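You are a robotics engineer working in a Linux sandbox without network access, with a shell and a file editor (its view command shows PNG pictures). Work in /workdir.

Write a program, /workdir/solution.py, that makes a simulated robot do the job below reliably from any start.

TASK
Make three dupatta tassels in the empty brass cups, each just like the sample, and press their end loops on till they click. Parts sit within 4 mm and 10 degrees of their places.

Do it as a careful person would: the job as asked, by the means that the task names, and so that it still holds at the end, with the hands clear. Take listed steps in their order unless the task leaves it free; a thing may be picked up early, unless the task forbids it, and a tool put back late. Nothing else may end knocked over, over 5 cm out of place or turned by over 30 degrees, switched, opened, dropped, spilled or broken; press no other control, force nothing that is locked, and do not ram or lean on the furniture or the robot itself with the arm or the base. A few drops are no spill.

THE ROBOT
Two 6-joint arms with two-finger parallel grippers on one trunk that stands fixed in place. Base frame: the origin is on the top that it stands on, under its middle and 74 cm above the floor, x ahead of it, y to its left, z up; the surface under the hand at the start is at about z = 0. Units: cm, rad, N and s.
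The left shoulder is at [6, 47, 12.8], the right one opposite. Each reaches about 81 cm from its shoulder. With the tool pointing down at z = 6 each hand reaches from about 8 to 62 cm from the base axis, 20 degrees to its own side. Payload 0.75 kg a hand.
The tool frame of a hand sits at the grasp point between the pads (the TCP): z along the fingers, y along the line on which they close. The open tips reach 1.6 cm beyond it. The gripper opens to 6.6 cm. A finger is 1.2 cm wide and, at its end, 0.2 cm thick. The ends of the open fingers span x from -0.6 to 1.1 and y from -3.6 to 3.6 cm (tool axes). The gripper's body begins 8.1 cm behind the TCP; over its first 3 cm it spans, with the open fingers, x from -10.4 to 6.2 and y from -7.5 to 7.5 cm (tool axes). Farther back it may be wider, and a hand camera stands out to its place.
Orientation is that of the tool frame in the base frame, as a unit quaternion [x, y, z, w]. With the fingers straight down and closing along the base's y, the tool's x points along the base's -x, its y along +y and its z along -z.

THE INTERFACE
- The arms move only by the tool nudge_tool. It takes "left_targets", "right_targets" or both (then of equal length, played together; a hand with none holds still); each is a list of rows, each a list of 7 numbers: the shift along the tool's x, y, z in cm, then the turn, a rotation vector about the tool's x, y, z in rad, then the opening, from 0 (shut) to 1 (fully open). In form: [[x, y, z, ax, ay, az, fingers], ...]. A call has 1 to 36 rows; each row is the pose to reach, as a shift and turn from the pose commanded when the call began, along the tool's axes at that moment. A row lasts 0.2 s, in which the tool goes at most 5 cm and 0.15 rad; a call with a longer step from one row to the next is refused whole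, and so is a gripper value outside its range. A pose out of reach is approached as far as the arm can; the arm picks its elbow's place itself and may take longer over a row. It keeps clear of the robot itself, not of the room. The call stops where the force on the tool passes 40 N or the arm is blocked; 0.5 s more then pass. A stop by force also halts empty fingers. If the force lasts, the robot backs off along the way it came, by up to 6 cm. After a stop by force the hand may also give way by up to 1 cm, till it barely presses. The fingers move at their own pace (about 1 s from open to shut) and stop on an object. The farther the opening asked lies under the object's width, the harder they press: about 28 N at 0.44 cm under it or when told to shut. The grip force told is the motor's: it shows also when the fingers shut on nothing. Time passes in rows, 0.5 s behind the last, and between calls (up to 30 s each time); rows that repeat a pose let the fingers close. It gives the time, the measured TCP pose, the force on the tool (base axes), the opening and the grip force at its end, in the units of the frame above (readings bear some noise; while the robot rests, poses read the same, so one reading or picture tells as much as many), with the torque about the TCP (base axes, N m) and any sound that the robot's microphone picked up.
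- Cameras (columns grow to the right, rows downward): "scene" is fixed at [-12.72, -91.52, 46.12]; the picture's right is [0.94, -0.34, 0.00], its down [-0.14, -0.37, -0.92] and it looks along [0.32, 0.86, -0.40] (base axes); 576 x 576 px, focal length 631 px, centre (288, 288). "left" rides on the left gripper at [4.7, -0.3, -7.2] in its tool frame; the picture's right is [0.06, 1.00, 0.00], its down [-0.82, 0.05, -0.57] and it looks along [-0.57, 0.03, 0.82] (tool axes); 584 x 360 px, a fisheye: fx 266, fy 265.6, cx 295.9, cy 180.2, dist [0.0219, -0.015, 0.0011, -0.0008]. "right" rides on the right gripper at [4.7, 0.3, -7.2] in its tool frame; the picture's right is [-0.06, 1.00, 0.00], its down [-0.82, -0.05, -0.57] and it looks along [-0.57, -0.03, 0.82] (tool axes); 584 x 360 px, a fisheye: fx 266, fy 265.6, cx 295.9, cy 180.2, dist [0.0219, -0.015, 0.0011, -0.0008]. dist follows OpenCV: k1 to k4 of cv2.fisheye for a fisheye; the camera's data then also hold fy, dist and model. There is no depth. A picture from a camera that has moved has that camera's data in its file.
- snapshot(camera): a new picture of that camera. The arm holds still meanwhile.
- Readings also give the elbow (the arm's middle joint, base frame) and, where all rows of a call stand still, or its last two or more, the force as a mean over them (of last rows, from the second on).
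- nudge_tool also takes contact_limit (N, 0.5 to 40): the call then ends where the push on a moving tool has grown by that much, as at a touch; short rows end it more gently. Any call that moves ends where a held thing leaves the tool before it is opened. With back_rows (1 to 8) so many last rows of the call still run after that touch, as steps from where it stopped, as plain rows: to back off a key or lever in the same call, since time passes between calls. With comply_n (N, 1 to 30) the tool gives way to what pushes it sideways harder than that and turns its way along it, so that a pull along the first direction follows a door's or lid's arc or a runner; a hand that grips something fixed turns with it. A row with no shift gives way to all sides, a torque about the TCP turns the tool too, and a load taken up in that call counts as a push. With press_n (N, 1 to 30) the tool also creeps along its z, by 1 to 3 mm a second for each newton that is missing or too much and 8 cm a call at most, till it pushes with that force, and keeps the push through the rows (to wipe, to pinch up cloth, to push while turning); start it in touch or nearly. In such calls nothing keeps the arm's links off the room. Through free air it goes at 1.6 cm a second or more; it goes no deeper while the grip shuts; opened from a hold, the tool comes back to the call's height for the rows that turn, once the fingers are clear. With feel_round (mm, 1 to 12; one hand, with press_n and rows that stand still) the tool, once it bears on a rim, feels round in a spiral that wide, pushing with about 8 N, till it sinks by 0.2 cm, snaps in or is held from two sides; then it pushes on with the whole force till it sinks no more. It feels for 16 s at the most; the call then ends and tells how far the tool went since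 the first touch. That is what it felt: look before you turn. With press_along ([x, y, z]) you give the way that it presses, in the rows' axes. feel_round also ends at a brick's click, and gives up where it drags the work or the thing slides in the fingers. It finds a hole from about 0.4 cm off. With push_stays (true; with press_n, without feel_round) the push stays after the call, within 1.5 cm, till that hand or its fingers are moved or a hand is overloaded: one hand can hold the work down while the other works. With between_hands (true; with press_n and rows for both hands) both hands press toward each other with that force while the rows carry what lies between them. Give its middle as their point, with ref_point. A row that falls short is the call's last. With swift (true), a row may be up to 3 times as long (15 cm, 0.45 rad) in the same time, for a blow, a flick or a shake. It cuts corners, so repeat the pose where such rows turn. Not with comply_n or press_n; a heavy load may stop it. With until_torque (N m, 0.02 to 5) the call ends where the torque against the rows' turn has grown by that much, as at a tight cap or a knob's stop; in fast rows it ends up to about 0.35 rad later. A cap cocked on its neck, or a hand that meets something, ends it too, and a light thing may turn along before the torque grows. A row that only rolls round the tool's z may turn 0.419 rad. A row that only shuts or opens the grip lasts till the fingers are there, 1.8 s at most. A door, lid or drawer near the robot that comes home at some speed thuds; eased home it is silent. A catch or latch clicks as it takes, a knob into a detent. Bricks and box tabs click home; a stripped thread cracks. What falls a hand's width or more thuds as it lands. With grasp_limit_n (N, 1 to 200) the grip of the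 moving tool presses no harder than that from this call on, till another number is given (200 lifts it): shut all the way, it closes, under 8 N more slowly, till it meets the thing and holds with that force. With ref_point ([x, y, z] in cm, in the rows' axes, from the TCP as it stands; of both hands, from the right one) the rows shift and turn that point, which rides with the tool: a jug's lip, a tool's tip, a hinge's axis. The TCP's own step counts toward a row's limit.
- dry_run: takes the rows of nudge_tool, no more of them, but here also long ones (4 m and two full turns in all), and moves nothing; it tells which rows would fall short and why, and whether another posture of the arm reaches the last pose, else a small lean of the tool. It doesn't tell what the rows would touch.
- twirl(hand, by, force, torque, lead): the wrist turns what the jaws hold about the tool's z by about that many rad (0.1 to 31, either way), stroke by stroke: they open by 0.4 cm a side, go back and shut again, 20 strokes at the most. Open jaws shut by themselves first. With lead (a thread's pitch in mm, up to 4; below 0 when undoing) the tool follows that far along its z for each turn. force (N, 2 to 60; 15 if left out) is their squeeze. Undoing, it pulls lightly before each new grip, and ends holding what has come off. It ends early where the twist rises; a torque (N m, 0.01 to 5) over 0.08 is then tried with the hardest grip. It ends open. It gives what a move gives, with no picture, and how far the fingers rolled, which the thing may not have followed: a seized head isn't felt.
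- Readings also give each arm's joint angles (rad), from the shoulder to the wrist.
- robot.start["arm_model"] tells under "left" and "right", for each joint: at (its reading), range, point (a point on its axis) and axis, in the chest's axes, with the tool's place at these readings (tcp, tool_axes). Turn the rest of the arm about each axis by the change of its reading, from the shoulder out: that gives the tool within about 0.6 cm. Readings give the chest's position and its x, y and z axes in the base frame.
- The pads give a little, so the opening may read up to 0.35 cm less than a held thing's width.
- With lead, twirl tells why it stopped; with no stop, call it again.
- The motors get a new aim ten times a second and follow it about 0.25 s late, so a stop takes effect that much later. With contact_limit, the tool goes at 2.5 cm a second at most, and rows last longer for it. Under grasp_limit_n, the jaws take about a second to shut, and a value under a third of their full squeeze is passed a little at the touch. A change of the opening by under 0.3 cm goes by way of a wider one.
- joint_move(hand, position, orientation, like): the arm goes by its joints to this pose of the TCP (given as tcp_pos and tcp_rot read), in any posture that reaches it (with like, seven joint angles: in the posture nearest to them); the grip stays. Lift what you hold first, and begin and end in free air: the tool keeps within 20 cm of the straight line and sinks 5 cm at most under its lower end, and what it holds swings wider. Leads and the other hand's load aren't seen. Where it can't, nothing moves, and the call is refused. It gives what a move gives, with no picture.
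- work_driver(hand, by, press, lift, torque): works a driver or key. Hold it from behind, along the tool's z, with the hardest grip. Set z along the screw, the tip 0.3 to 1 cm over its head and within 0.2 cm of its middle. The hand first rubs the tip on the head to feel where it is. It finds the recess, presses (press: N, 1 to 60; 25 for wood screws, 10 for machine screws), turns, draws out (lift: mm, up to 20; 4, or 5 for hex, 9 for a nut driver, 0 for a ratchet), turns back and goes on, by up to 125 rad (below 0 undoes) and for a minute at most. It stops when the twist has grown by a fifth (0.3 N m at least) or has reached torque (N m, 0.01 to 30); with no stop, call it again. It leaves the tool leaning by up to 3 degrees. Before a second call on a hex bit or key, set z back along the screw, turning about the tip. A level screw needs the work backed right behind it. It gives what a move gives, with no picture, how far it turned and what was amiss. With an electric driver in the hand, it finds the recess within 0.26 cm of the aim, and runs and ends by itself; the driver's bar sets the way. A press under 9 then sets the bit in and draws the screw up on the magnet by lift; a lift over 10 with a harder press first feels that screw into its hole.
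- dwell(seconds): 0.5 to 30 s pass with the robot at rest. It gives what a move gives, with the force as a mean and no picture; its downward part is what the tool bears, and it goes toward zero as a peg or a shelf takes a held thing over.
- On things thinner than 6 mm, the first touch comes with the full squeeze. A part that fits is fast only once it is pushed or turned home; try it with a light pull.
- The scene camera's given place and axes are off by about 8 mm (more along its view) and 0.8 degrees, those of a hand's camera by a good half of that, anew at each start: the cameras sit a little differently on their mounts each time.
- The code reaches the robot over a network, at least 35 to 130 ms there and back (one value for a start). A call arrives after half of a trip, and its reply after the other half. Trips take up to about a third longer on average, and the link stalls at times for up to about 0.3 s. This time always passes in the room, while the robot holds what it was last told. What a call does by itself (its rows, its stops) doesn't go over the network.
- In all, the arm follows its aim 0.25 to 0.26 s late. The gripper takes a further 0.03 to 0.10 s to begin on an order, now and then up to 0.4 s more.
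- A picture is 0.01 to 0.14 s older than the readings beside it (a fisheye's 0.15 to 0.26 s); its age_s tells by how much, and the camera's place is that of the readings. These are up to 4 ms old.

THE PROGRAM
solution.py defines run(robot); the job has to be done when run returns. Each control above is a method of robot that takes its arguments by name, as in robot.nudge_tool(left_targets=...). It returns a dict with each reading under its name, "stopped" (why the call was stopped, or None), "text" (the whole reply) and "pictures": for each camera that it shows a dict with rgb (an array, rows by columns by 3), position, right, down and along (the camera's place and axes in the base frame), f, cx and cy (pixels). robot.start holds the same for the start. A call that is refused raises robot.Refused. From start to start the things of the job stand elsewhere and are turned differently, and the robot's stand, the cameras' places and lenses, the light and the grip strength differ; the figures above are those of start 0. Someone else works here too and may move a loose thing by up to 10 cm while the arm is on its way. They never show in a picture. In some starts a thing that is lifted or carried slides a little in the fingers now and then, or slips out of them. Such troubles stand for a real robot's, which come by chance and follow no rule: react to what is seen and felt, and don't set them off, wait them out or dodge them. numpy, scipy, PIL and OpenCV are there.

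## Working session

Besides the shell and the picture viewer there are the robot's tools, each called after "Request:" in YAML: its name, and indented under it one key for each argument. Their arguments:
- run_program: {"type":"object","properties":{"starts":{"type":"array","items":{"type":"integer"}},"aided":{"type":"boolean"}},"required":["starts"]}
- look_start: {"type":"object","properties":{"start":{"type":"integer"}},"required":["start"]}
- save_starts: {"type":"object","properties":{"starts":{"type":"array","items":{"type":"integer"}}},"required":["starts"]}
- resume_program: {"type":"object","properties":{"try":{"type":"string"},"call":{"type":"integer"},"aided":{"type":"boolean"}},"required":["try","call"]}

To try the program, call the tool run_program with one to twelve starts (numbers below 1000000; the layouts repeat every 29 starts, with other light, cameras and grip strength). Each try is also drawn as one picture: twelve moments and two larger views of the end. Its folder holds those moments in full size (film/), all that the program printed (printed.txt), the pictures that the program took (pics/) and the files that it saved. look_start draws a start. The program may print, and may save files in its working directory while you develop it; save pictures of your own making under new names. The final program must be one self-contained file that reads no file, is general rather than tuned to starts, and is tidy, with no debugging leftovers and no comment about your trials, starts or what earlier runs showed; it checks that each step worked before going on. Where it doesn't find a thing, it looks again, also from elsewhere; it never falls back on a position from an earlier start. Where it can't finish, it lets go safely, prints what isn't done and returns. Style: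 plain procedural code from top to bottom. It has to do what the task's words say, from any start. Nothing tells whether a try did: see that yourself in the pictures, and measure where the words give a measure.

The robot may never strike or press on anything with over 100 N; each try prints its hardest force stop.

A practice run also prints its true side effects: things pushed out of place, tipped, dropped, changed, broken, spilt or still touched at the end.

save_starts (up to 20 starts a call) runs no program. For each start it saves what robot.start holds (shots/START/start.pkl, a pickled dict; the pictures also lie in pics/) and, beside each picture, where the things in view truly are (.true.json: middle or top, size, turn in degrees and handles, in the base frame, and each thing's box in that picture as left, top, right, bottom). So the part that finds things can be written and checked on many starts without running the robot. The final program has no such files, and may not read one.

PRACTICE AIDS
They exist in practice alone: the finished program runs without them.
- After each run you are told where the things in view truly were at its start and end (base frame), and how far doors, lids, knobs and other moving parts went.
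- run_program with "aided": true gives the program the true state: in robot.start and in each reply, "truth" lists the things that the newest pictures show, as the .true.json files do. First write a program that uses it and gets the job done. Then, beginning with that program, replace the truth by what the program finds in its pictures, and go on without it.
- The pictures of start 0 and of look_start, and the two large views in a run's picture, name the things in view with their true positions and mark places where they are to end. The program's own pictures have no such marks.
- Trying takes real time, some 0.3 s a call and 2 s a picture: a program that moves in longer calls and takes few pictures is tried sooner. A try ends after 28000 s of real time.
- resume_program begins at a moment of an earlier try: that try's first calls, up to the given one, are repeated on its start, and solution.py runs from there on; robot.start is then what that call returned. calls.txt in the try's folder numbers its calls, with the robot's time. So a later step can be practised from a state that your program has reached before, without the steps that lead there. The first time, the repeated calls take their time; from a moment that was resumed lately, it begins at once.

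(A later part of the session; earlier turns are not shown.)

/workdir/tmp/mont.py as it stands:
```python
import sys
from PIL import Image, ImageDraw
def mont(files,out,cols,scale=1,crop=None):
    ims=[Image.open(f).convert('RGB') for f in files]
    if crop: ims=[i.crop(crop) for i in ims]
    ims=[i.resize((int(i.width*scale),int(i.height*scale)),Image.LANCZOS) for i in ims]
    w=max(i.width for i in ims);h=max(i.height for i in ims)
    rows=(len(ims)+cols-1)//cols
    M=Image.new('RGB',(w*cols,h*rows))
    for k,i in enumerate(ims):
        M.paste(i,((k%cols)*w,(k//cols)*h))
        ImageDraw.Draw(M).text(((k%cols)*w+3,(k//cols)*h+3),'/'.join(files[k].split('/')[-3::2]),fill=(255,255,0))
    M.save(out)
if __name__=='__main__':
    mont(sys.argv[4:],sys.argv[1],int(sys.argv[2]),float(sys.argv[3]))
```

```bash
cd /workdir; cat > tmp/an3.py <<'E'
from cv import *
res=pickle.load(open('tmp/obs.pkl','rb'))
J=[0,1,3,4,5,6]
def fk(m,q):
    R=np.eye(3);t=np.array([0,0,12.8]);ax=[];pt=[]
    for qi,j in zip(q,J):
        a=np.array(m['axis'][j]);a/=np.linalg.norm(a);c=np.array(m['point'][j]);ax.append(R@a);pt.append(R@c+t)
        T=Rot.from_rotvec(a*(qi-m['at'][j])).as_matrix();t=t+R@(c-T@c);R=R@T
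    return R@m['tcp']+t,R@np.array(m['tool_axes']).T,np.array(ax),np.array(pt)
for key,hand in [('start4','right'),('start10','right')]:
    D=[r for r in res if r['run'].endswith(key) and r['hand']==hand and r['obs']]
    for r in D:
        p,A,ax,pt=fk(r['model'],r['q']);r['ax']=ax;r['pt']=pt;r['A']=A;r['tp']=p
        # gravity torques
        coms=[(pt[1]+pt[2])/2,(pt[2]+pt[4])/2,pt[4]+8*A[:,2]];ms=[0.8,0.7,0.9]
        tq=np.zeros(6)
        for j in range(1,6):
            for k,(c,m) in enumerate(zip(coms,ms)):
                if k>=[0,0,1,2,2,2][j]: tq[j]+=ax[j]@np.cross((c-pt[j])/100,[0,0,-9.8*m])
        r['tq']=tq
    def fit(names):
        sz=dict(off=6,camp=3,camr=3,sag=5,gain=6,base=6,toolr=3,wr=3,sin=12)
        def un(x):
            o={k:np.zeros(v) for k,v in sz.items()};i=0
            for n in names:o[n]=x[i:i+sz[n]];i+=sz[n]
            return o
        def f(x):
            o=un(x);out=[]
            for r in D:
                dq=o['off']+np.r_[0,o['sag']]*r['tq']+o['gain']*r['q']+o['sin'][:6]*np.sin(r['q'])+o['sin'][6:]*np.cos(r['q'])
                R=r['R'];p=r['p']+R@o['camp'];R=R@Rot.from_rotvec(o['camr']/57.3).as_matrix()
                T=Rot.from_rotvec((r['A']@o['toolr']+o['wr'])/57.3).as_matrix();p=r['tp']+T@(p-r['tp']);R=T@R
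                for j in range(5,-1,-1):
                    T=Rot.from_rotvec(r['ax'][j]*dq[j]/57.3).as_matrix();p=r['pt'][j]+T@(p-r['pt'][j]);R=T@R
                T=Rot.from_rotvec(o['base'][3:]/57.3).as_matrix();p=r['pt'][0]+T@(p-r['pt'][0])+o['base'][:3];R=T@R
                for X,d,a,rad in r['obs']:
                    Y=(X-p)@R;n=np.linalg.norm(Y);out+=list(266*(Y/n-d))+[133*(rad/n-np.sin(a))]
            return np.r_[out,x*0.2]
        n=sum(sz[k] for k in names);s=least_squares(f,np.zeros(n),loss='cauchy',f_scale=1.5)
        e=s.fun[:-n].reshape(-1,4);o=un(s.x)
        print(key,names,len(e),'med',np.median(np.linalg.norm(e[:,:3],axis=1)).round(2),'p80',np.percentile(np.linalg.norm(e[:,:3],axis=1),80).round(2),{k:o[k] for k in names})
    for names in [['camp','camr'],['off','camp','camr'],['camp','toolr','wr'],['camp','toolr','wr','off'],['off','camp','camr','sag'],['off','camp','camr','base'],['off','camp','camr','gain'],['off','camp','camr','sag','base','wr']]: fit(names)
E
python3 tmp/an3.py
```

```text
start4 ['camp', 'camr'] 99 med 1.56 p80 2.92 {'camp': array([-0.51,  0.44, -0.78]), 'camr': array([-1.21,  0.26, -1.01])}
start4 ['off', 'camp', 'camr'] 99 med 0.55 p80 1.37 {'off': array([ 0.09, -0.42,  0.47, -0.23, -0.95, -1.31]), 'camp': array([-0.51,  0.45, -0.72]), 'camr': array([-0.33, -0.42,  0.26])}
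start4 ['camp', 'toolr', 'wr'] 99 med 1.31 p80 2.35 {'camp': array([-0.5 ,  0.57, -0.67]), 'toolr': array([ 0.41, -0.35, -0.4 ]), 'wr': array([ 0.41, -0.87,  0.66])}
start4 ['camp', 'toolr', 'wr', 'off'] 99 med 0.58 p80 1.26 {'camp': array([-0.57,  0.45, -0.75]), 'toolr': array([ 0.13, -0.61, -0.7 ]), 'wr': array([-0.11,  0.44, -0.39]), 'off': array([ 0.08, -0.43,  0.41, -0.33, -1.  , -0.48])}
start4 ['off', 'camp', 'camr', 'sag'] 99 med 0.54 p80 1.39 {'off': array([ 0.08, -0.54,  0.26, -0.22, -0.98, -0.93]), 'camp': array([-0.53,  0.44, -0.7 ]), 'camr': array([-0.35, -0.21, -0.06]), 'sag': array([ 0.01,  0.08,  0.13, -0.13, -0.01])}
start4 ['off', 'camp', 'camr', 'base'] 99 med 0.57 p80 1.02 {'off': array([ 0.01, -0.89,  0.43, -0.22, -0.9 , -0.65]), 'camp': array([-0.53,  0.41, -0.71]), 'camr': array([-0.41, -0.02, -0.4 ]), 'base': array([-0.01, -0.05,  0.07, -0.14,  0.67,  0.01])}
start4 ['off', 'camp', 'camr', 'gain'] 99 med 0.56 p80 1.3 {'off': array([-0.1 , -0.5 ,  0.6 , -0.2 , -0.93, -0.43]), 'camp': array([-0.55,  0.44, -0.71]), 'camr': array([-0.38,  0.08, -0.52]), 'gain': array([ 0.17, -0.01, -0.04, -0.05,  0.  ,  0.02])}
start4 ['off', 'camp', 'camr', 'sag', 'base', 'wr'] 99 med 0.55 p80 1.02 {'off': array([ 0.01, -1.2 ,  0.31, -0.22, -0.94, -0.68]), 'camp': array([-0.6 ,  0.48, -0.76]), 'camr': array([-0.38,  0.15, -0.39]), 'sag': array([ 0.01,  0.07, -0.4 , -0.26, -0.01]), 'base': array([-0.02,  0.02, -0.01, -0.2 ,  0.8 ,  0.01]), 'wr': array([-0.19, -0.09, -0.16])}
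start10 ['camp', 'camr'] 59 med 11.67 p80 15.13 {'camp': array([ 0.44, -0.36, -0.02]), 'camr': array([-0.96,  1.33, -4.69])}
start10 ['off', 'camp', 'camr'] 59 med 0.72 p80 1.24 {'off': array([ 1.32,  0.5 , -0.07, -3.72, -0.11, -1.46]), 'camp': array([0.63, 0.48, 0.12]), 'camr': array([-0.12, -0.42,  0.82])}
start10 ['camp', 'toolr', 'wr'] 59 med 3.62 p80 6.71 {'camp': array([0.61, 0.17, 0.35]), 'toolr': array([ 0.53, -0.13,  3.86]), 'wr': array([-2.67, -4.18,  6.95])}
start10 ['camp', 'toolr', 'wr', 'off'] 59 med 0.6 p80 0.95 {'camp': array([0.59, 0.59, 0.18]), 'toolr': array([-0.1 ,  0.25,  0.11]), 'wr': array([ 0.36, -0.47,  0.19]), 'off': array([ 1.28,  0.43,  0.16, -3.62, -0.15, -0.53])}
start10 ['off', 'camp', 'camr', 'sag'] 59 med 0.65 p80 1.17 {'off': array([ 1.32,  0.74, -0.1 , -3.74, -0.06, -0.96]), 'camp': array([0.62, 0.42, 0.09]), 'camr': array([-0.11, -0.17,  0.39]), 'sag': array([-0.03, -0.04, -0.3 ,  0.28,  0.03])}
start10 ['off', 'camp', 'camr', 'base'] 59 med 0.39 p80 0.64 {'off': array([ 0.61,  0.35,  0.24, -3.73, -0.07,  0.17]), 'camp': array([0.46, 0.38, 0.03]), 'camr': array([-0.26,  0.62, -0.38]), 'base': array([ 0.08,  0.32,  0.01, -0.16, -0.34,  0.61])}
start10 ['off', 'camp', 'camr', 'gain'] 59 med 0.46 p80 0.74 {'off': array([ 1.69,  0.65,  0.23, -3.71, -0.43,  0.12]), 'camp': array([0.56, 0.45, 0.02]), 'camr': array([-0.14,  0.49, -0.51]), 'gain': array([-0.49, -0.4 , -0.14,  0.36,  0.02,  0.08])}
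start10 ['off', 'camp', 'camr', 'sag', 'base', 'wr'] 59 med 0.34 p80 0.54 {'off': array([ 0.56, -0.01,  0.3 , -3.63, -0.  , -0.06]), 'camp': array([ 0.53,  0.45, -0.01]), 'camr': array([-0.21,  0.29, -0.05]), 'sag': array([ 0.01,  0.01, -0.05, -0.2 ,  0.03]), 'base': array([ 0.1 ,  0.36, -0.09, -0.29, -0.18,  0.56]), 'wr': array([-0.01, -0.15,  0.39])}
```

Request:
run_program:
  starts: [0,2,5,6,7,11,15,22]
  aided: true

```text
start 0: the program ran to its end; ended at 65 s after 64 calls; force stops 0; side effects: none; picture: runs/006_start0/film.png
truly, at the start (base frame, cm): silk tassel middle [12.7, 33.3, 7.2], turned -92.0 degrees; bell cap middle [37.8, -34.5, 0.8], turned 45.0 degrees; large bead middle [5.5, -12.2, 1.2], turned -20.0 degrees; pearl bead middle [24.2, -47.6, 0.8], turned 19.0 degrees; silk tassel middle [12.5, 27.5, 7.2], turned -92.0 degrees; bell cap middle [26.3, -31.9, 1.2], turned 71.0 degrees; large bead middle [38.4, -13.4, 1.2], turned 138.0 degrees; pearl bead middle [29.2, -39.7, 1.2], turned -141.0 degrees; silk tassel middle [12.3, 21.7, 7.2], turned -92.0 degrees; bell cap middle [16.3, -1.9, 0.8], turned -82.0 degrees; large bead middle [35.0, -1.9, 1.2], turned -129.0 degrees; pearl bead middle [11.3, -12.0, 0.8], turned 1.0 degrees; end loop middle [30.2, -33.0, 1.7], turned -71.0 degrees; end loop middle [33.8, -40.5, 1.7], turned -132.0 degrees; end loop middle [1.5, -16.7, 1.3], turned 129.0 degrees; magnifying glass middle [56.5, 48.0, 0.9], turned -65.0 degrees
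truly, at the end (base frame, cm): silk tassel middle [12.7, 33.3, 7.2], turned -92.0 degrees; bell cap middle [37.8, -34.5, 0.8], turned 45.0 degrees; large bead middle [5.5, -12.2, 1.2], turned -20.0 degrees; pearl bead middle [24.2, -47.6, 0.8], turned 19.0 degrees; silk tassel middle [12.5, 27.5, 7.2], turned -92.0 degrees; bell cap middle [26.3, -31.9, 1.2], turned 71.0 degrees; large bead middle [38.4, -13.4, 1.2], turned 138.0 degrees; pearl bead middle [29.2, -39.7, 1.2], turned -141.0 degrees; silk tassel middle [12.3, 21.7, 7.2], turned -92.0 degrees; bell cap middle [16.3, -1.9, 0.8], turned -82.0 degrees; large bead middle [35.0, -1.9, 1.2], turned -129.0 degrees; pearl bead middle [11.3, -12.0, 0.8], turned 1.0 degrees; end loop middle [30.2, -33.0, 1.7], turned -71.0 degrees; end loop middle [33.8, -40.5, 1.7], turned -132.0 degrees; end loop middle [1.5, -16.7, 1.3], turned 129.0 degrees; ball of yarn middle [53.1, -44.5, 10.5], turned -73.0 degrees

start 2: the program ran to its end; ended at 72 s after 64 calls; force stops 0; side effects: none; picture: runs/006_start2/film.png
truly, at the start (base frame, cm): silk tassel middle [40.0, 38.5, 7.2], turned -78.0 degrees; bell cap middle [23.1, 7.1, 0.8], turned 127.0 degrees; large bead middle [52.9, -16.6, 1.2], turned -23.0 degrees; pearl bead middle [37.7, -7.3, 0.8], turned -152.0 degrees; silk tassel middle [41.2, 32.8, 7.2], turned -78.0 degrees; bell cap middle [17.7, -21.5, 0.8], turned -151.0 degrees; large bead middle [25.9, -6.5, 1.2], turned -120.0 degrees; pearl bead middle [17.7, -1.8, 0.8], turned -154.0 degrees; silk tassel middle [42.4, 27.2, 7.2], turned -78.0 degrees; bell cap middle [40.0, -0.9, 0.8], turned 55.0 degrees; large bead middle [22.3, -42.5, 1.2], turned 55.0 degrees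; pearl bead middle [31.8, -22.9, 1.2], turned 85.0 degrees; end loop middle [32.6, -39.7, 1.3], turned -8.0 degrees; end loop middle [43.2, -45.3, 1.3], turned 135.0 degrees; end loop middle [23.6, -21.7, 1.7], turned -66.0 degrees; spare bead middle [32.9, -16.6, 1.2], turned -90.0 degrees
truly, at the end (base frame, cm): silk tassel middle [40.0, 38.5, 7.2], turned -78.0 degrees; bell cap middle [23.1, 7.1, 0.8], turned 127.0 degrees; large bead middle [52.9, -16.6, 1.2], turned -23.0 degrees; pearl bead middle [37.7, -7.3, 0.8], turned -152.0 degrees; silk tassel middle [41.2, 32.8, 7.2], turned -78.0 degrees; bell cap middle [17.7, -21.5, 0.8], turned -151.0 degrees; large bead middle [25.9, -6.5, 1.2], turned -120.0 degrees; pearl bead middle [17.7, -1.8, 0.8], turned -154.0 degrees; silk tassel middle [42.4, 27.2, 7.2], turned -78.0 degrees; bell cap middle [40.0, -0.9, 0.8], turned 55.0 degrees; large bead middle [22.3, -42.5, 1.2], turned 55.0 degrees; pearl bead middle [31.8, -22.9, 1.2], turned 85.0 degrees; end loop middle [32.6, -39.7, 1.3], turned -8.0 degrees; end loop middle [43.2, -45.3, 1.3], turned 135.0 degrees; end loop middle [23.6, -21.7, 1.7], turned -66.0 degrees; spare bead middle [23.3, -33.4, 1.6], turned -90.0 degrees

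start 5: the program ran to its end; ended at 70 s after 64 calls; force stops 0; side effects: none; picture: runs/006_start5/film.png
truly, at the start (base frame, cm): silk tassel middle [19.5, 39.9, 7.2], turned -117.0 degrees; bell cap middle [-2.4, -18.9, 0.8], turned 41.0 degrees; large bead middle [13.0, -24.8, 1.2], turned 102.0 degrees; pearl bead middle [25.8, -43.0, 0.8], turned -170.0 degrees; silk tassel middle [16.8, 34.7, 7.2], turned -117.0 degrees; bell cap middle [38.1, -1.7, 0.8], turned -82.0 degrees; large bead middle [20.6, 5.0, 1.2], turned 145.0 degrees; pearl bead middle [45.2, -12.9, 0.8], turned 100.0 degrees; silk tassel middle [14.2, 29.5, 7.2], turned -117.0 degrees; bell cap middle [38.7, 12.3, 0.8], turned 124.0 degrees; large bead middle [37.7, -34.3, 1.2], turned -58.0 degrees; pearl bead middle [6.9, -28.2, 0.8], turned -53.0 degrees; end loop middle [32.7, -22.8, 1.7], turned -90.0 degrees; end loop middle [25.1, -27.5, 1.7], turned 62.0 degrees; end loop middle [16.5, -10.7, 1.7], turned -131.0 degrees; spare bead middle [27.9, -11.6, 1.2], turned -90.0 degrees
truly, at the end (base frame, cm): silk tassel middle [19.5, 39.9, 7.2], turned -117.0 degrees; bell cap middle [-2.4, -18.9, 0.8], turned 41.0 degrees; large bead middle [13.0, -24.8, 1.2], turned 102.0 degrees; pearl bead middle [25.8, -43.0, 0.8], turned -170.0 degrees; silk tassel middle [16.8, 34.7, 7.2], turned -117.0 degrees; bell cap middle [38.1, -1.7, 0.8], turned -82.0 degrees; large bead middle [20.6, 5.0, 1.2], turned 145.0 degrees; pearl bead middle [45.2, -12.9, 0.8], turned 100.0 degrees; silk tassel middle [14.2, 29.5, 7.2], turned -117.0 degrees; bell cap middle [38.7, 12.3, 0.8], turned 124.0 degrees; large bead middle [37.7, -34.3, 1.2], turned -58.0 degrees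; pearl bead middle [6.9, -28.2, 0.8], turned -53.0 degrees; end loop middle [32.7, -22.8, 1.7], turned -90.0 degrees; end loop middle [25.1, -27.5, 1.7], turned 62.0 degrees; end loop middle [16.5, -10.7, 1.7], turned -131.0 degrees; ball of yarn middle [48.6, -42.1, 5.3], turned 106.0 degrees

start 6: the program ran to its end; ended at 71 s after 64 calls; force stops 0; side effects: none; picture: runs/006_start6/film.png
truly, at the start (base frame, cm): silk tassel middle [18.1, 37.5, 7.2], turned -63.0 degrees; bell cap middle [33.8, -21.5, 1.2], turned 177.0 degrees; large bead middle [39.5, -33.8, 1.2], turned 7.0 degrees; pearl bead middle [45.3, -3.6, 0.8], turned 118.0 degrees; silk tassel middle [20.7, 32.3, 7.2], turned -63.0 degrees; bell cap middle [21.2, -22.8, 0.8], turned 53.0 degrees; large bead middle [52.5, 13.4, 1.2], turned 112.0 degrees; pearl bead middle [57.4, -2.9, 0.8], turned -116.0 degrees; silk tassel middle [23.4, 27.2, 7.2], turned -63.0 degrees; bell cap middle [20.7, -35.5, 0.8], turned 17.0 degrees; large bead middle [21.9, -5.1, 1.2], turned -59.0 degrees; pearl bead middle [32.8, -3.4, 0.8], turned 149.0 degrees; end loop middle [38.0, -20.7, 1.7], turned -89.0 degrees; end loop middle [39.9, -42.3, 1.3], turned 32.0 degrees; end loop middle [18.4, 8.0, 1.3], turned -14.0 degrees; spare bead middle [33.1, -11.6, 1.6], turned -90.0 degrees
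truly, at the end (base frame, cm): silk tassel middle [18.1, 37.5, 7.2], turned -63.0 degrees; bell cap middle [33.8, -21.5, 1.2], turned 177.0 degrees; large bead middle [39.5, -33.8, 1.2], turned 7.0 degrees; pearl bead middle [45.3, -3.6, 0.8], turned 118.0 degrees; silk tassel middle [20.7, 32.3, 7.2], turned -63.0 degrees; bell cap middle [21.2, -22.8, 0.8], turned 53.0 degrees; large bead middle [52.5, 13.4, 1.2], turned 112.0 degrees; pearl bead middle [57.4, -2.9, 0.8], turned -116.0 degrees; silk tassel middle [23.4, 27.2, 7.2], turned -63.0 degrees; bell cap middle [20.7, -35.5, 0.8], turned 17.0 degrees; large bead middle [21.9, -5.1, 1.2], turned -59.0 degrees; pearl bead middle [32.8, -3.4, 0.8], turned 149.0 degrees; end loop middle [38.0, -20.7, 1.7], turned -89.0 degrees; end loop middle [39.9, -42.3, 1.3], turned 32.0 degrees; end loop middle [18.4, 8.0, 1.3], turned -14.0 degrees; spare bead middle [28.3, -28.4, 1.6], turned -90.0 degrees

start 7: the program ran to its end; ended at 74 s after 64 calls; force stops 0; side effects: none; picture: runs/006_start7/film.png
truly, at the start (base frame, cm): silk tassel middle [26.3, 30.1, 7.2], turned -58.0 degrees; large bead middle [36.0, -44.7, 1.6], turned 136.0 degrees; pearl bead middle [32.1, -33.6, 1.2], turned -112.0 degrees; silk tassel middle [29.3, 25.2, 7.2], turned -58.0 degrees; bell cap middle [34.3, -52.7, 0.8], turned 177.0 degrees; large bead middle [22.8, 0.0, 1.2], turned 133.0 degrees; pearl bead middle [19.0, -6.3, 0.8], turned -26.0 degrees; silk tassel middle [32.4, 20.3, 7.2], turned -58.0 degrees; bell cap middle [40.9, -14.9, 0.8], turned 80.0 degrees; large bead middle [39.2, -34.4, 1.6], turned 17.0 degrees; pearl bead middle [44.6, -6.3, 0.8], turned -37.0 degrees; end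 loop middle [48.7, -14.3, 1.3], turned 76.0 degrees; end loop middle [21.2, -52.4, 1.3], turned -82.0 degrees; end loop middle [23.8, -9.5, 1.3], turned 155.0 degrees; spare bead middle [32.9, -26.6, 1.2], turned -90.0 degrees; spare bead middle [28.1, -26.6, 1.6], turned -90.0 degrees
truly, at the end (base frame, cm): silk tassel middle [26.3, 30.1, 7.2], turned -58.0 degrees; bell cap middle [6.4, -14.9, 0.8], turned -149.0 degrees; large bead middle [36.0, -44.7, 1.6], turned 136.0 degrees; pearl bead middle [32.1, -33.6, 1.2], turned -112.0 degrees; silk tassel middle [29.3, 25.2, 7.2], turned -58.0 degrees; bell cap middle [34.3, -52.7, 0.8], turned 177.0 degrees; large bead middle [22.8, 0.0, 1.2], turned 133.0 degrees; pearl bead middle [19.0, -6.3, 0.8], turned -26.0 degrees; silk tassel middle [32.4, 20.3, 7.2], turned -58.0 degrees; bell cap middle [40.9, -14.9, 0.8], turned 80.0 degrees; large bead middle [39.2, -34.4, 1.6], turned 17.0 degrees; pearl bead middle [44.6, -6.3, 0.8], turned -37.0 degrees; end loop middle [48.7, -14.3, 1.3], turned 76.0 degrees; end loop middle [21.2, -52.4, 1.3], turned -82.0 degrees; end loop middle [23.8, -9.5, 1.3], turned 155.0 degrees; spare bead middle [23.3, -43.4, 1.6], turned -90.0 degrees

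start 11: the program ran to its end; ended at 72 s after 64 calls; force stops 0; side effects: none; picture: runs/006_start11/film.png
truly, at the start (base frame, cm): silk tassel middle [23.6, 31.7, 7.2], turned -89.0 degrees; bell cap middle [30.2, -10.8, 0.8], turned -52.0 degrees; large bead middle [39.6, -46.3, 1.2], turned 160.0 degrees; pearl bead middle [53.1, -12.6, 0.8], turned -111.0 degrees; silk tassel middle [23.7, 25.9, 7.2], turned -89.0 degrees; bell cap middle [47.7, 2.4, 0.8], turned 2.0 degrees; large bead middle [17.9, -36.4, 1.2], turned 126.0 degrees; pearl bead middle [49.8, -8.2, 0.8], turned -128.0 degrees; silk tassel middle [23.8, 20.1, 7.2], turned -89.0 degrees; bell cap middle [9.0, -17.6, 0.8], turned -152.0 degrees; large bead middle [26.6, -26.5, 1.6], turned -112.0 degrees; pearl bead middle [22.3, -48.2, 0.8], turned 9.0 degrees; end loop middle [47.8, -32.9, 1.3], turned 25.0 degrees; end loop middle [48.6, -39.1, 1.3], turned -122.0 degrees; end loop middle [40.0, -32.3, 1.7], turned 57.0 degrees; spare bead middle [33.1, -21.6, 1.6], turned -90.0 degrees
truly, at the end (base frame, cm): silk tassel middle [23.6, 31.7, 7.2], turned -89.0 degrees; bell cap middle [30.2, -10.8, 0.8], turned -52.0 degrees; large bead middle [39.6, -46.3, 1.2], turned 160.0 degrees; pearl bead middle [53.1, -12.6, 0.8], turned -111.0 degrees; silk tassel middle [23.7, 25.9, 7.2], turned -89.0 degrees; bell cap middle [47.7, 2.4, 0.8], turned 2.0 degrees; large bead middle [17.9, -36.4, 1.2], turned 126.0 degrees; pearl bead middle [49.8, -8.2, 0.8], turned -128.0 degrees; silk tassel middle [23.8, 20.1, 7.2], turned -89.0 degrees; bell cap middle [9.0, -17.6, 0.8], turned -152.0 degrees; large bead middle [26.6, -26.5, 1.6], turned -112.0 degrees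; pearl bead middle [22.3, -48.2, 0.8], turned 9.0 degrees; end loop middle [47.8, -32.9, 1.3], turned 25.0 degrees; end loop middle [48.6, -39.1, 1.3], turned -122.0 degrees; end loop middle [40.0, -32.3, 1.7], turned 57.0 degrees; spare bead middle [28.3, -38.4, 1.6], turned -90.0 degrees

start 15: the program ran to its end; ended at 74 s after 64 calls; force stops 0; side effects: none; picture: runs/006_start15/film.png
truly, at the start (base frame, cm): silk tassel middle [22.0, 32.5, 7.2], turned -65.0 degrees; bell cap middle [22.5, -38.2, 0.8], turned -25.0 degrees; large bead middle [27.2, -3.3, 1.2], turned -109.0 degrees; pearl bead middle [40.4, -21.7, 1.2], turned -133.0 degrees; silk tassel middle [24.5, 27.3, 7.2], turned -65.0 degrees; bell cap middle [52.8, 4.1, 0.8], turned 105.0 degrees; large bead middle [30.9, 3.3, 1.2], turned 148.0 degrees; pearl bead middle [12.2, -11.7, 0.8], turned -82.0 degrees; silk tassel middle [27.0, 22.0, 7.2], turned -65.0 degrees; bell cap middle [37.0, 24.3, 0.8], turned 165.0 degrees; large bead middle [29.7, -35.6, 1.2], turned 23.0 degrees; pearl bead middle [28.8, -19.4, 1.2], turned 53.0 degrees; end loop middle [42.6, -27.4, 1.7], turned -15.0 degrees; end loop middle [41.7, -35.4, 1.3], turned -78.0 degrees; end loop middle [25.1, 11.7, 1.3], turned 52.0 degrees; spare bead middle [33.1, -11.6, 1.6], turned -90.0 degrees
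truly, at the end (base frame, cm): silk tassel middle [22.0, 32.5, 7.2], turned -65.0 degrees; bell cap middle [22.5, -38.2, 0.8], turned -25.0 degrees; large bead middle [27.2, -3.3, 1.2], turned -109.0 degrees; pearl bead middle [40.4, -21.7, 1.2], turned -133.0 degrees; silk tassel middle [24.5, 27.3, 7.2], turned -65.0 degrees; bell cap middle [52.8, 4.1, 0.8], turned 105.0 degrees; large bead middle [30.9, 3.3, 1.2], turned 148.0 degrees; pearl bead middle [12.2, -11.7, 0.8], turned -82.0 degrees; silk tassel middle [27.0, 22.0, 7.2], turned -65.0 degrees; bell cap middle [37.0, 24.3, 0.8], turned 165.0 degrees; large bead middle [29.7, -35.6, 1.2], turned 23.0 degrees; pearl bead middle [28.8, -19.4, 1.2], turned 53.0 degrees; end loop middle [42.6, -27.4, 1.7], turned -15.0 degrees; end loop middle [41.7, -35.4, 1.3], turned -78.0 degrees; end loop middle [25.1, 11.7, 1.3], turned 52.0 degrees; spare bead middle [28.3, -28.4, 1.6], turned -90.0 degrees

start 22: the program ran to its end; ended at 70 s after 64 calls; force stops 0; side effects: none; picture: runs/006_start22/film.png
truly, at the start (base frame, cm): silk tassel middle [33.7, 46.7, 7.2], turned -90.0 degrees; bell cap middle [40.7, -9.4, 1.2], turned -69.0 degrees; large bead middle [26.1, -15.0, 1.6], turned 91.0 degrees; pearl bead middle [25.8, -23.7, 1.2], turned 155.0 degrees; silk tassel middle [33.7, 40.9, 7.2], turned -90.0 degrees; bell cap middle [19.2, 10.9, 0.8], turned 136.0 degrees; large bead middle [48.1, -1.7, 1.2], turned 130.0 degrees; pearl bead middle [40.5, -0.9, 0.8], turned -18.0 degrees; silk tassel middle [33.7, 35.1, 7.2], turned -90.0 degrees; bell cap middle [49.5, 7.2, 0.8], turned -160.0 degrees; large bead middle [40.0, 16.5, 1.2], turned -113.0 degrees; pearl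 bead middle [10.8, -18.1, 0.8], turned 68.0 degrees; end loop middle [30.1, -16.0, 1.7], turned -63.0 degrees; end loop middle [32.1, -34.8, 1.3], turned -70.0 degrees; end loop middle [10.0, -2.9, 1.3], turned 86.0 degrees; spare bead middle [33.9, -10.2, 1.2], turned -85.0 degrees
truly, at the end (base frame, cm): silk tassel middle [33.7, 46.7, 7.2], turned -90.0 degrees; bell cap middle [40.7, -9.4, 1.2], turned -69.0 degrees; large bead middle [26.1, -15.0, 1.6], turned 91.0 degrees; pearl bead middle [25.8, -23.7, 1.2], turned 155.0 degrees; silk tassel middle [33.7, 40.9, 7.2], turned -90.0 degrees; bell cap middle [19.2, 10.9, 0.8], turned 136.0 degrees; large bead middle [48.1, -1.7, 1.2], turned 130.0 degrees; pearl bead middle [40.5, -0.9, 0.8], turned -18.0 degrees; silk tassel middle [33.7, 35.1, 7.2], turned -90.0 degrees; bell cap middle [49.5, 7.2, 0.8], turned -160.0 degrees; large bead middle [40.0, 16.5, 1.2], turned -113.0 degrees; pearl bead middle [10.8, -18.1, 0.8], turned 68.0 degrees; end loop middle [30.1, -16.0, 1.7], turned -63.0 degrees; end loop middle [32.1, -34.8, 1.3], turned -70.0 degrees; end loop middle [10.0, -2.9, 1.3], turned 86.0 degrees; tassel stand middle [33.7, 40.9, 1.2], turned -90.0 degrees
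```

```bash
cd /workdir; ls -la --time-style=full-iso runs/006*/log.pkl | cut -c30-; grep -v "^left_\|^chest\|^right_[fmge]" runs/006_start0/out.txt | cut -c1-900 | head -22; df -h . | tail -1
```

```text
226 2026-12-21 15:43:18.355954653 +0000 runs/006_start0/log.pkl
423 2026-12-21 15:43:47.419956381 +0000 runs/006_start11/log.pkl
145 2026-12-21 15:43:23.175954940 +0000 runs/006_start15/log.pkl
264 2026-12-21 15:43:47.355956377 +0000 runs/006_start2/log.pkl
256 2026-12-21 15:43:50.587956569 +0000 runs/006_start22/log.pkl
154 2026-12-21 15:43:50.979956593 +0000 runs/006_start5/log.pkl
451 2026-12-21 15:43:18.475954660 +0000 runs/006_start6/log.pkl
522 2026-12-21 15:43:20.299954769 +0000 runs/006_start7/log.pkl
go left t 2.4 cmd [31.11 40.27 28.  ] err [ 0.18  0.01 -0.6 ] rot [0.48 0.98 0.18] F [2.2, -0.2, -5.3] w 6.6 0.0 None []
time_s: 3.1
right_tcp_pos: [28.71, -30.45, 31.82]
right_tcp_rot: [-0.001, 1.0, -0.003, -0.004]
right_joint angles: [0.628, -0.213, 0.0, 1.501, 0.002, 1.866, 0.627]
go right t 5.0 cmd [ 31.11 -40.27  28.  ] err [ 0.17  0.14 -0.27] rot [ 0.15  0.6  -0.18] F [10.1, 2.2, 7.6] w 6.61 0.0 None []
time_s: 5.8
right_tcp_pos: [31.26, -40.21, 27.71]
right_tcp_rot: [-0.129, 0.992, 0.0, -0.006]
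right_joint angles: [0.262, -0.302, 0.0, 1.724, 0.002, 1.733, 0.003]
{'stopped': None, 'text': 'right hand would fall short: row 3, 4 (row 3: joint 5 at its end (1 is at the shoulder); short by 36.6 cm and 0.0 rad; no clear posture reaches the last pose from here)', 'right hand would fall short': 'row 3, 4 (row 3: joint 5 at its end (1 is at the shoulder); short by 36.6 cm and 0.0 rad; no clear posture reaches the last pose from here)', 'truth': [{'name': 'silk tassel', 'centre': [12.7, 33.3, 7.2], 'size': [2.5, 2.5, 12.9], 'yaw': -92.0, 'tilt': 0, 'foot_top_z': [0.8, 13.7]}, {'name': 'bell cap', 'centre': [37.8, -34.5, 0.8], 'size': [2.5, 2.5, 1.6], 'yaw': 45.0, 'tilt': 0, 'foot_top_z': [0.0, 1.6]}, {'name': 'large bead', 'centre': [5.5, -12.2, 1.2], 'size': [2.6, 2.7, 2.3], 'yaw': -20.0, 'tilt': 0, 'foot_top_z': [0.0, 2.3]}, {'name': 'pearl bead', 'centre': [24.2, -47.6, 0.8], 'size': [1.9, 2.0, 1.6], 'yaw': 19.0, 'tilt': 0, 'foot_top_z': [0.0, 1.6]}, {
go right t 7.4 cmd [ 28. -47.  26.] err [0.15 0.18 0.13] rot [ 0.13 -0.64  0.1 ] F [1.2, 1.7, 4.7] w 6.61 0.1 None []
go right t 9.2 cmd [ 41.86 -43.86  27.  ] err [-0.12 -0.1  -0.54] rot [ 0.03  0.91 -0.29] F [-13.3, -1.4, -8.4] w 6.61 0.1 None []
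go right t 11.2 cmd [ 45.84 -24.    27.  ] err [ 0.02 -0.14 -0.65] rot [-0.49  0.94 -0.34] F [-17.2, -11.0, -13.3] w 6.61 0.1 None []
go right t 12.8 cmd [ 33.85 -27.5   27.  ] err [ 0.5   0.16 -1.07] rot [-0.66  0.99 -0.14] F [12.2, 7.7, 5.3] w 6.61 0.0 None []
go right t 14.5 cmd [ 22.85 -32.86  26.  ] err [ 0.44  0.18 -0.48] rot [-0.74  0.87 -0.09] F [9.0, 5.9, 4.6] w 6.61 0.2 None []
go right t 16.5 cmd [ 10.51 -21.39  26.  ] err [-0.11 -0.34 -0.38] rot [-0.73  0.23 -0.58] F [-1.5, -10.6, -8.2] w 6.61 0.1 None []
go right t 18.1 cmd [ 19.   -11.29  27.  ] err [-0.22 -0.12 -0.53] rot [-0.66  0.21  0.54] F [-4.9, -14.3, -9.9] w 6.61 0.2 None []
go right t 19.7 cmd [31.44 -6.29 27.  ] err [-0.11  0.02 -0.72] rot [-0.95  0.52  0.41] F [-12.7, -19.8, -13.9] w 6.61 0.1 None []
go right t 21.8 cmd [31.  -3.7 26. ] err [ 0.18  0.37 -1.97] rot [-2.32  1.31  0.01] F [9.2, 17.1, 7.4] w 6.61 0.0 None []
go right t 24.4 cmd [ 34.28 -13.29  22.  ] err [ 0.2   0.34 -1.32] rot [-0.84  0.91 -0.04] F [8.7, 8.8, 3.7] w 6.61 0.1 None []
go right t 27.4 cmd [ 27.21 -25.79  18.  ] err [ 0.13  0.18 -0.63] rot [-0.47  0.77  0.18] F [8.0, 7.3, 1.3] w 6.61 0.0 None []
/dev/vda        252G  1.7G   80G   3% /
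```

```bash
cd /workdir; P=runs/006_start15/pics; python3 tmp/mont.py tmp/a.png 4 0.8 $(ls $P/*right.png | sed -n '2,13p') $(ls $P/*left.png | sed -n '3,10p')
```

```text
(no output)
```

View /workdir/tmp/a.png

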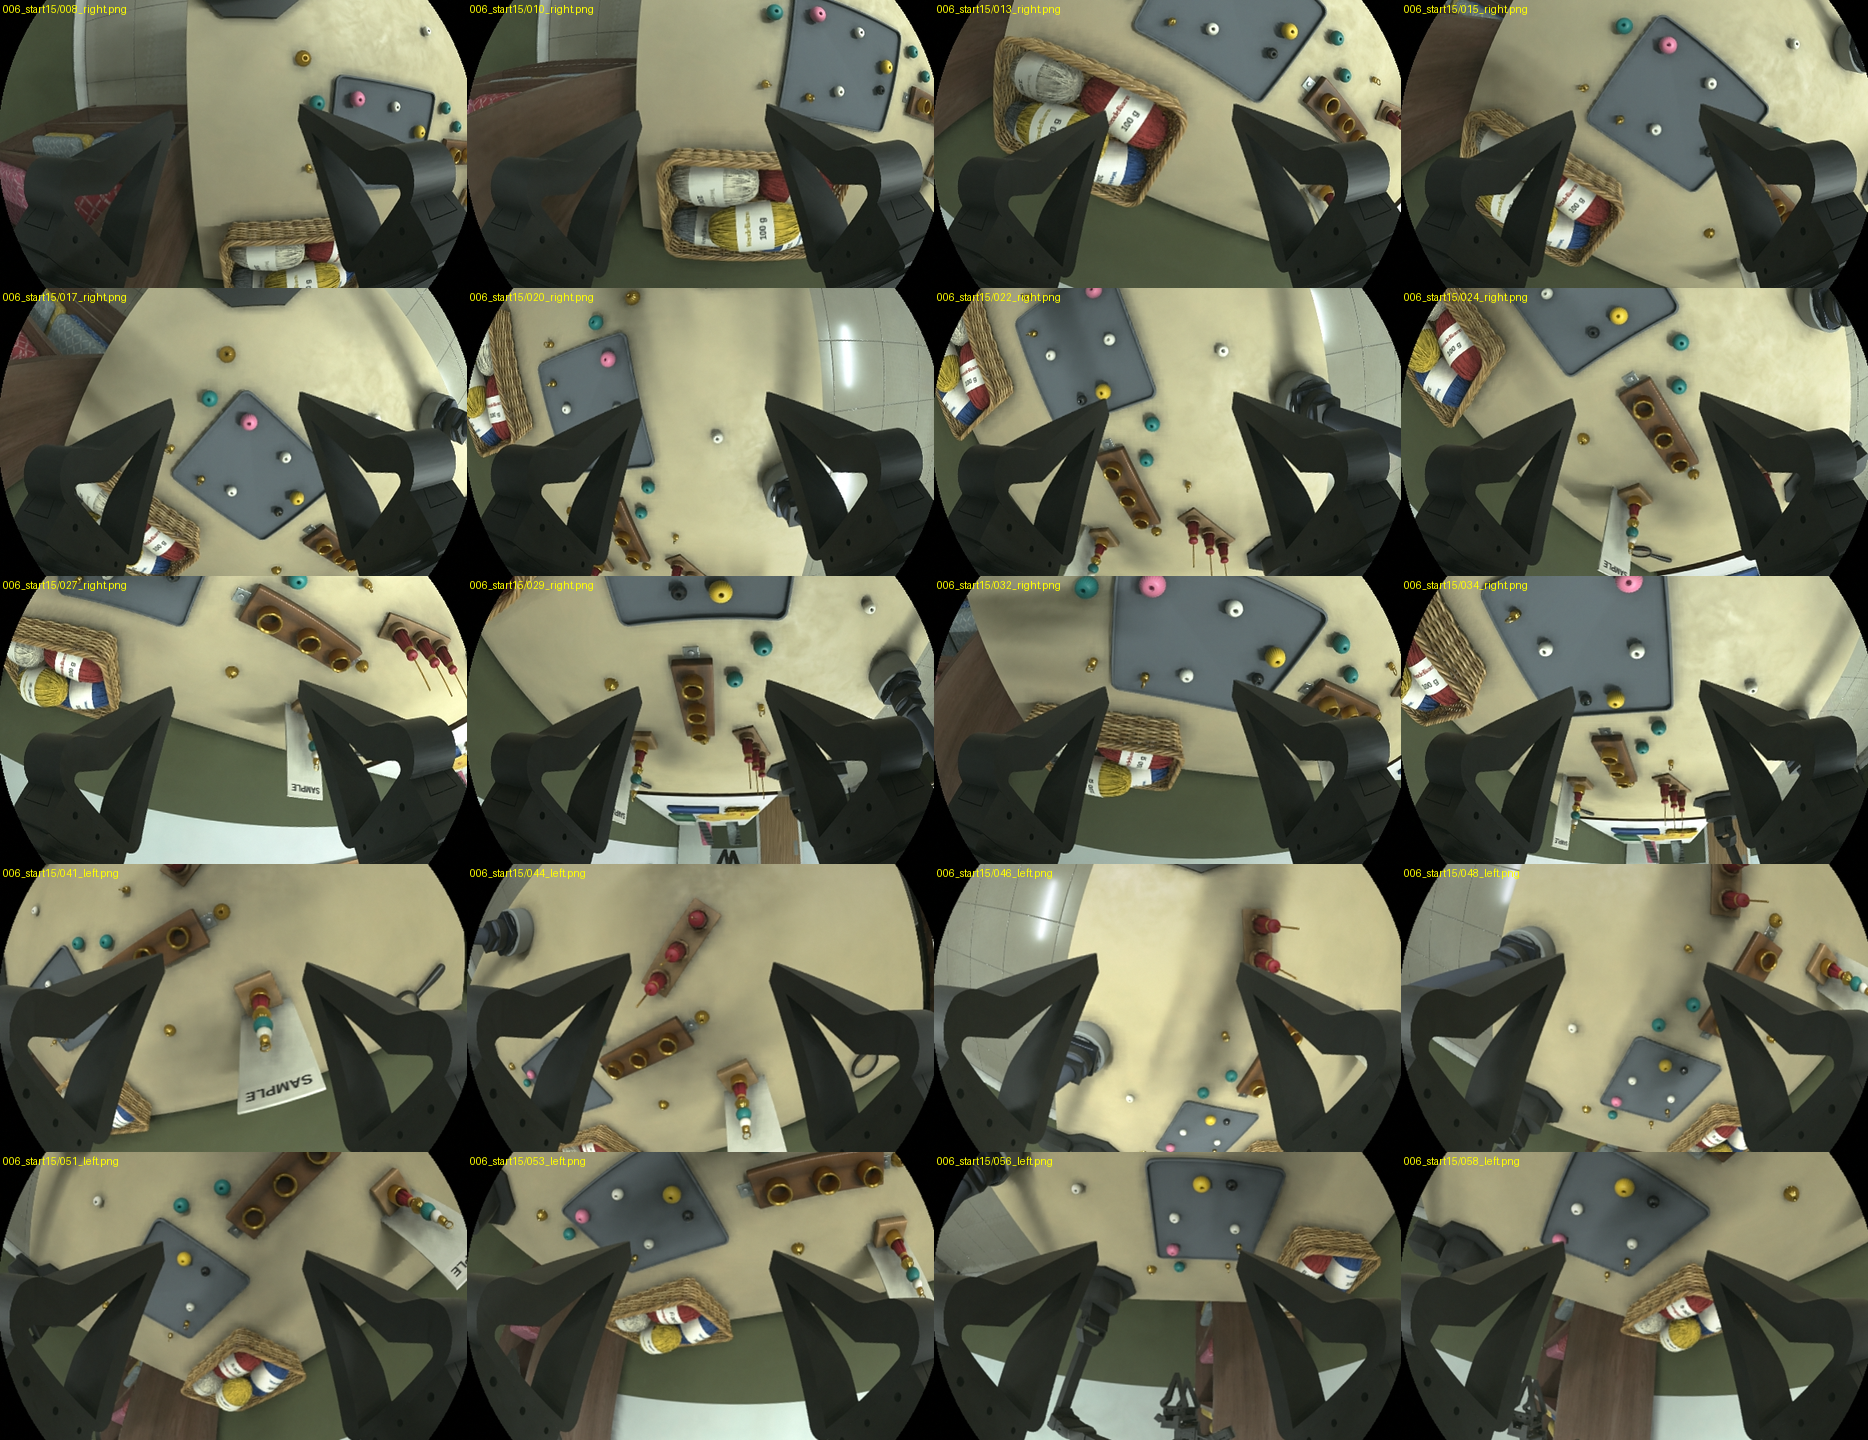

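```bash
cd /workdir; cat >> tmp/cv.py <<'E'
def load(run):
    L=pickle.load(open(f'/workdir/runs/{run}/log.pkl','rb'))
    for t,r in L:
        for n,c in r.get('pictures',{}).items():
            if c['rgb'].ndim<3: c['rgb']=cv2.imdecode(c['rgb'],1)
    return L
def pics(L):
    last={};out=[]
    for tag,r in L:
        last.update({k:v for k,v in r.items() if k!='pictures'})
        for n,c in r.get('pictures',{}).items():
            c=dict(c);c['name']=n;c['tag']=tag;c['read']=dict(last);out.append(c)
    return out
def save(f,img): cv2.imwrite(f,np.ascontiguousarray(np.clip(img,0,255).astype(np.uint8)[...,::-1]) if img.ndim==3 else np.clip(img,0,255).astype(np.uint8))
def grid(ims,cols):
    ims=list(ims)
    while len(ims)%cols: ims.append(np.zeros_like(ims[0]))
    return np.vstack([np.hstack(ims[i:i+cols]) for i in range(0,len(ims),cols)])
E
cat > tmp/f1.py <<'E'
from cv import *
ims=[]
for run,h in [('006_start15','left'),('006_start2','right'),('006_start7','right')]:
    P=[c for c in pics(load(run)) if c['name']==h]
    A=np.array([c['rgb'] for c in P if c['tag']!='fing']).astype(float)
    med=np.sort(A,0)[-3]
    F=[c['rgb'] for c in P if c['tag']=='fing']
    for im in (med,F[1]):
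        ims.append(cv2.resize(255*(im[90:250,140:450]/255)**0.6,None,fx=3,fy=3,interpolation=cv2.INTER_CUBIC))
save('tmp/a.png',grid(ims,2))
E
python3 tmp/f1.py
```

```text
(no output)
```

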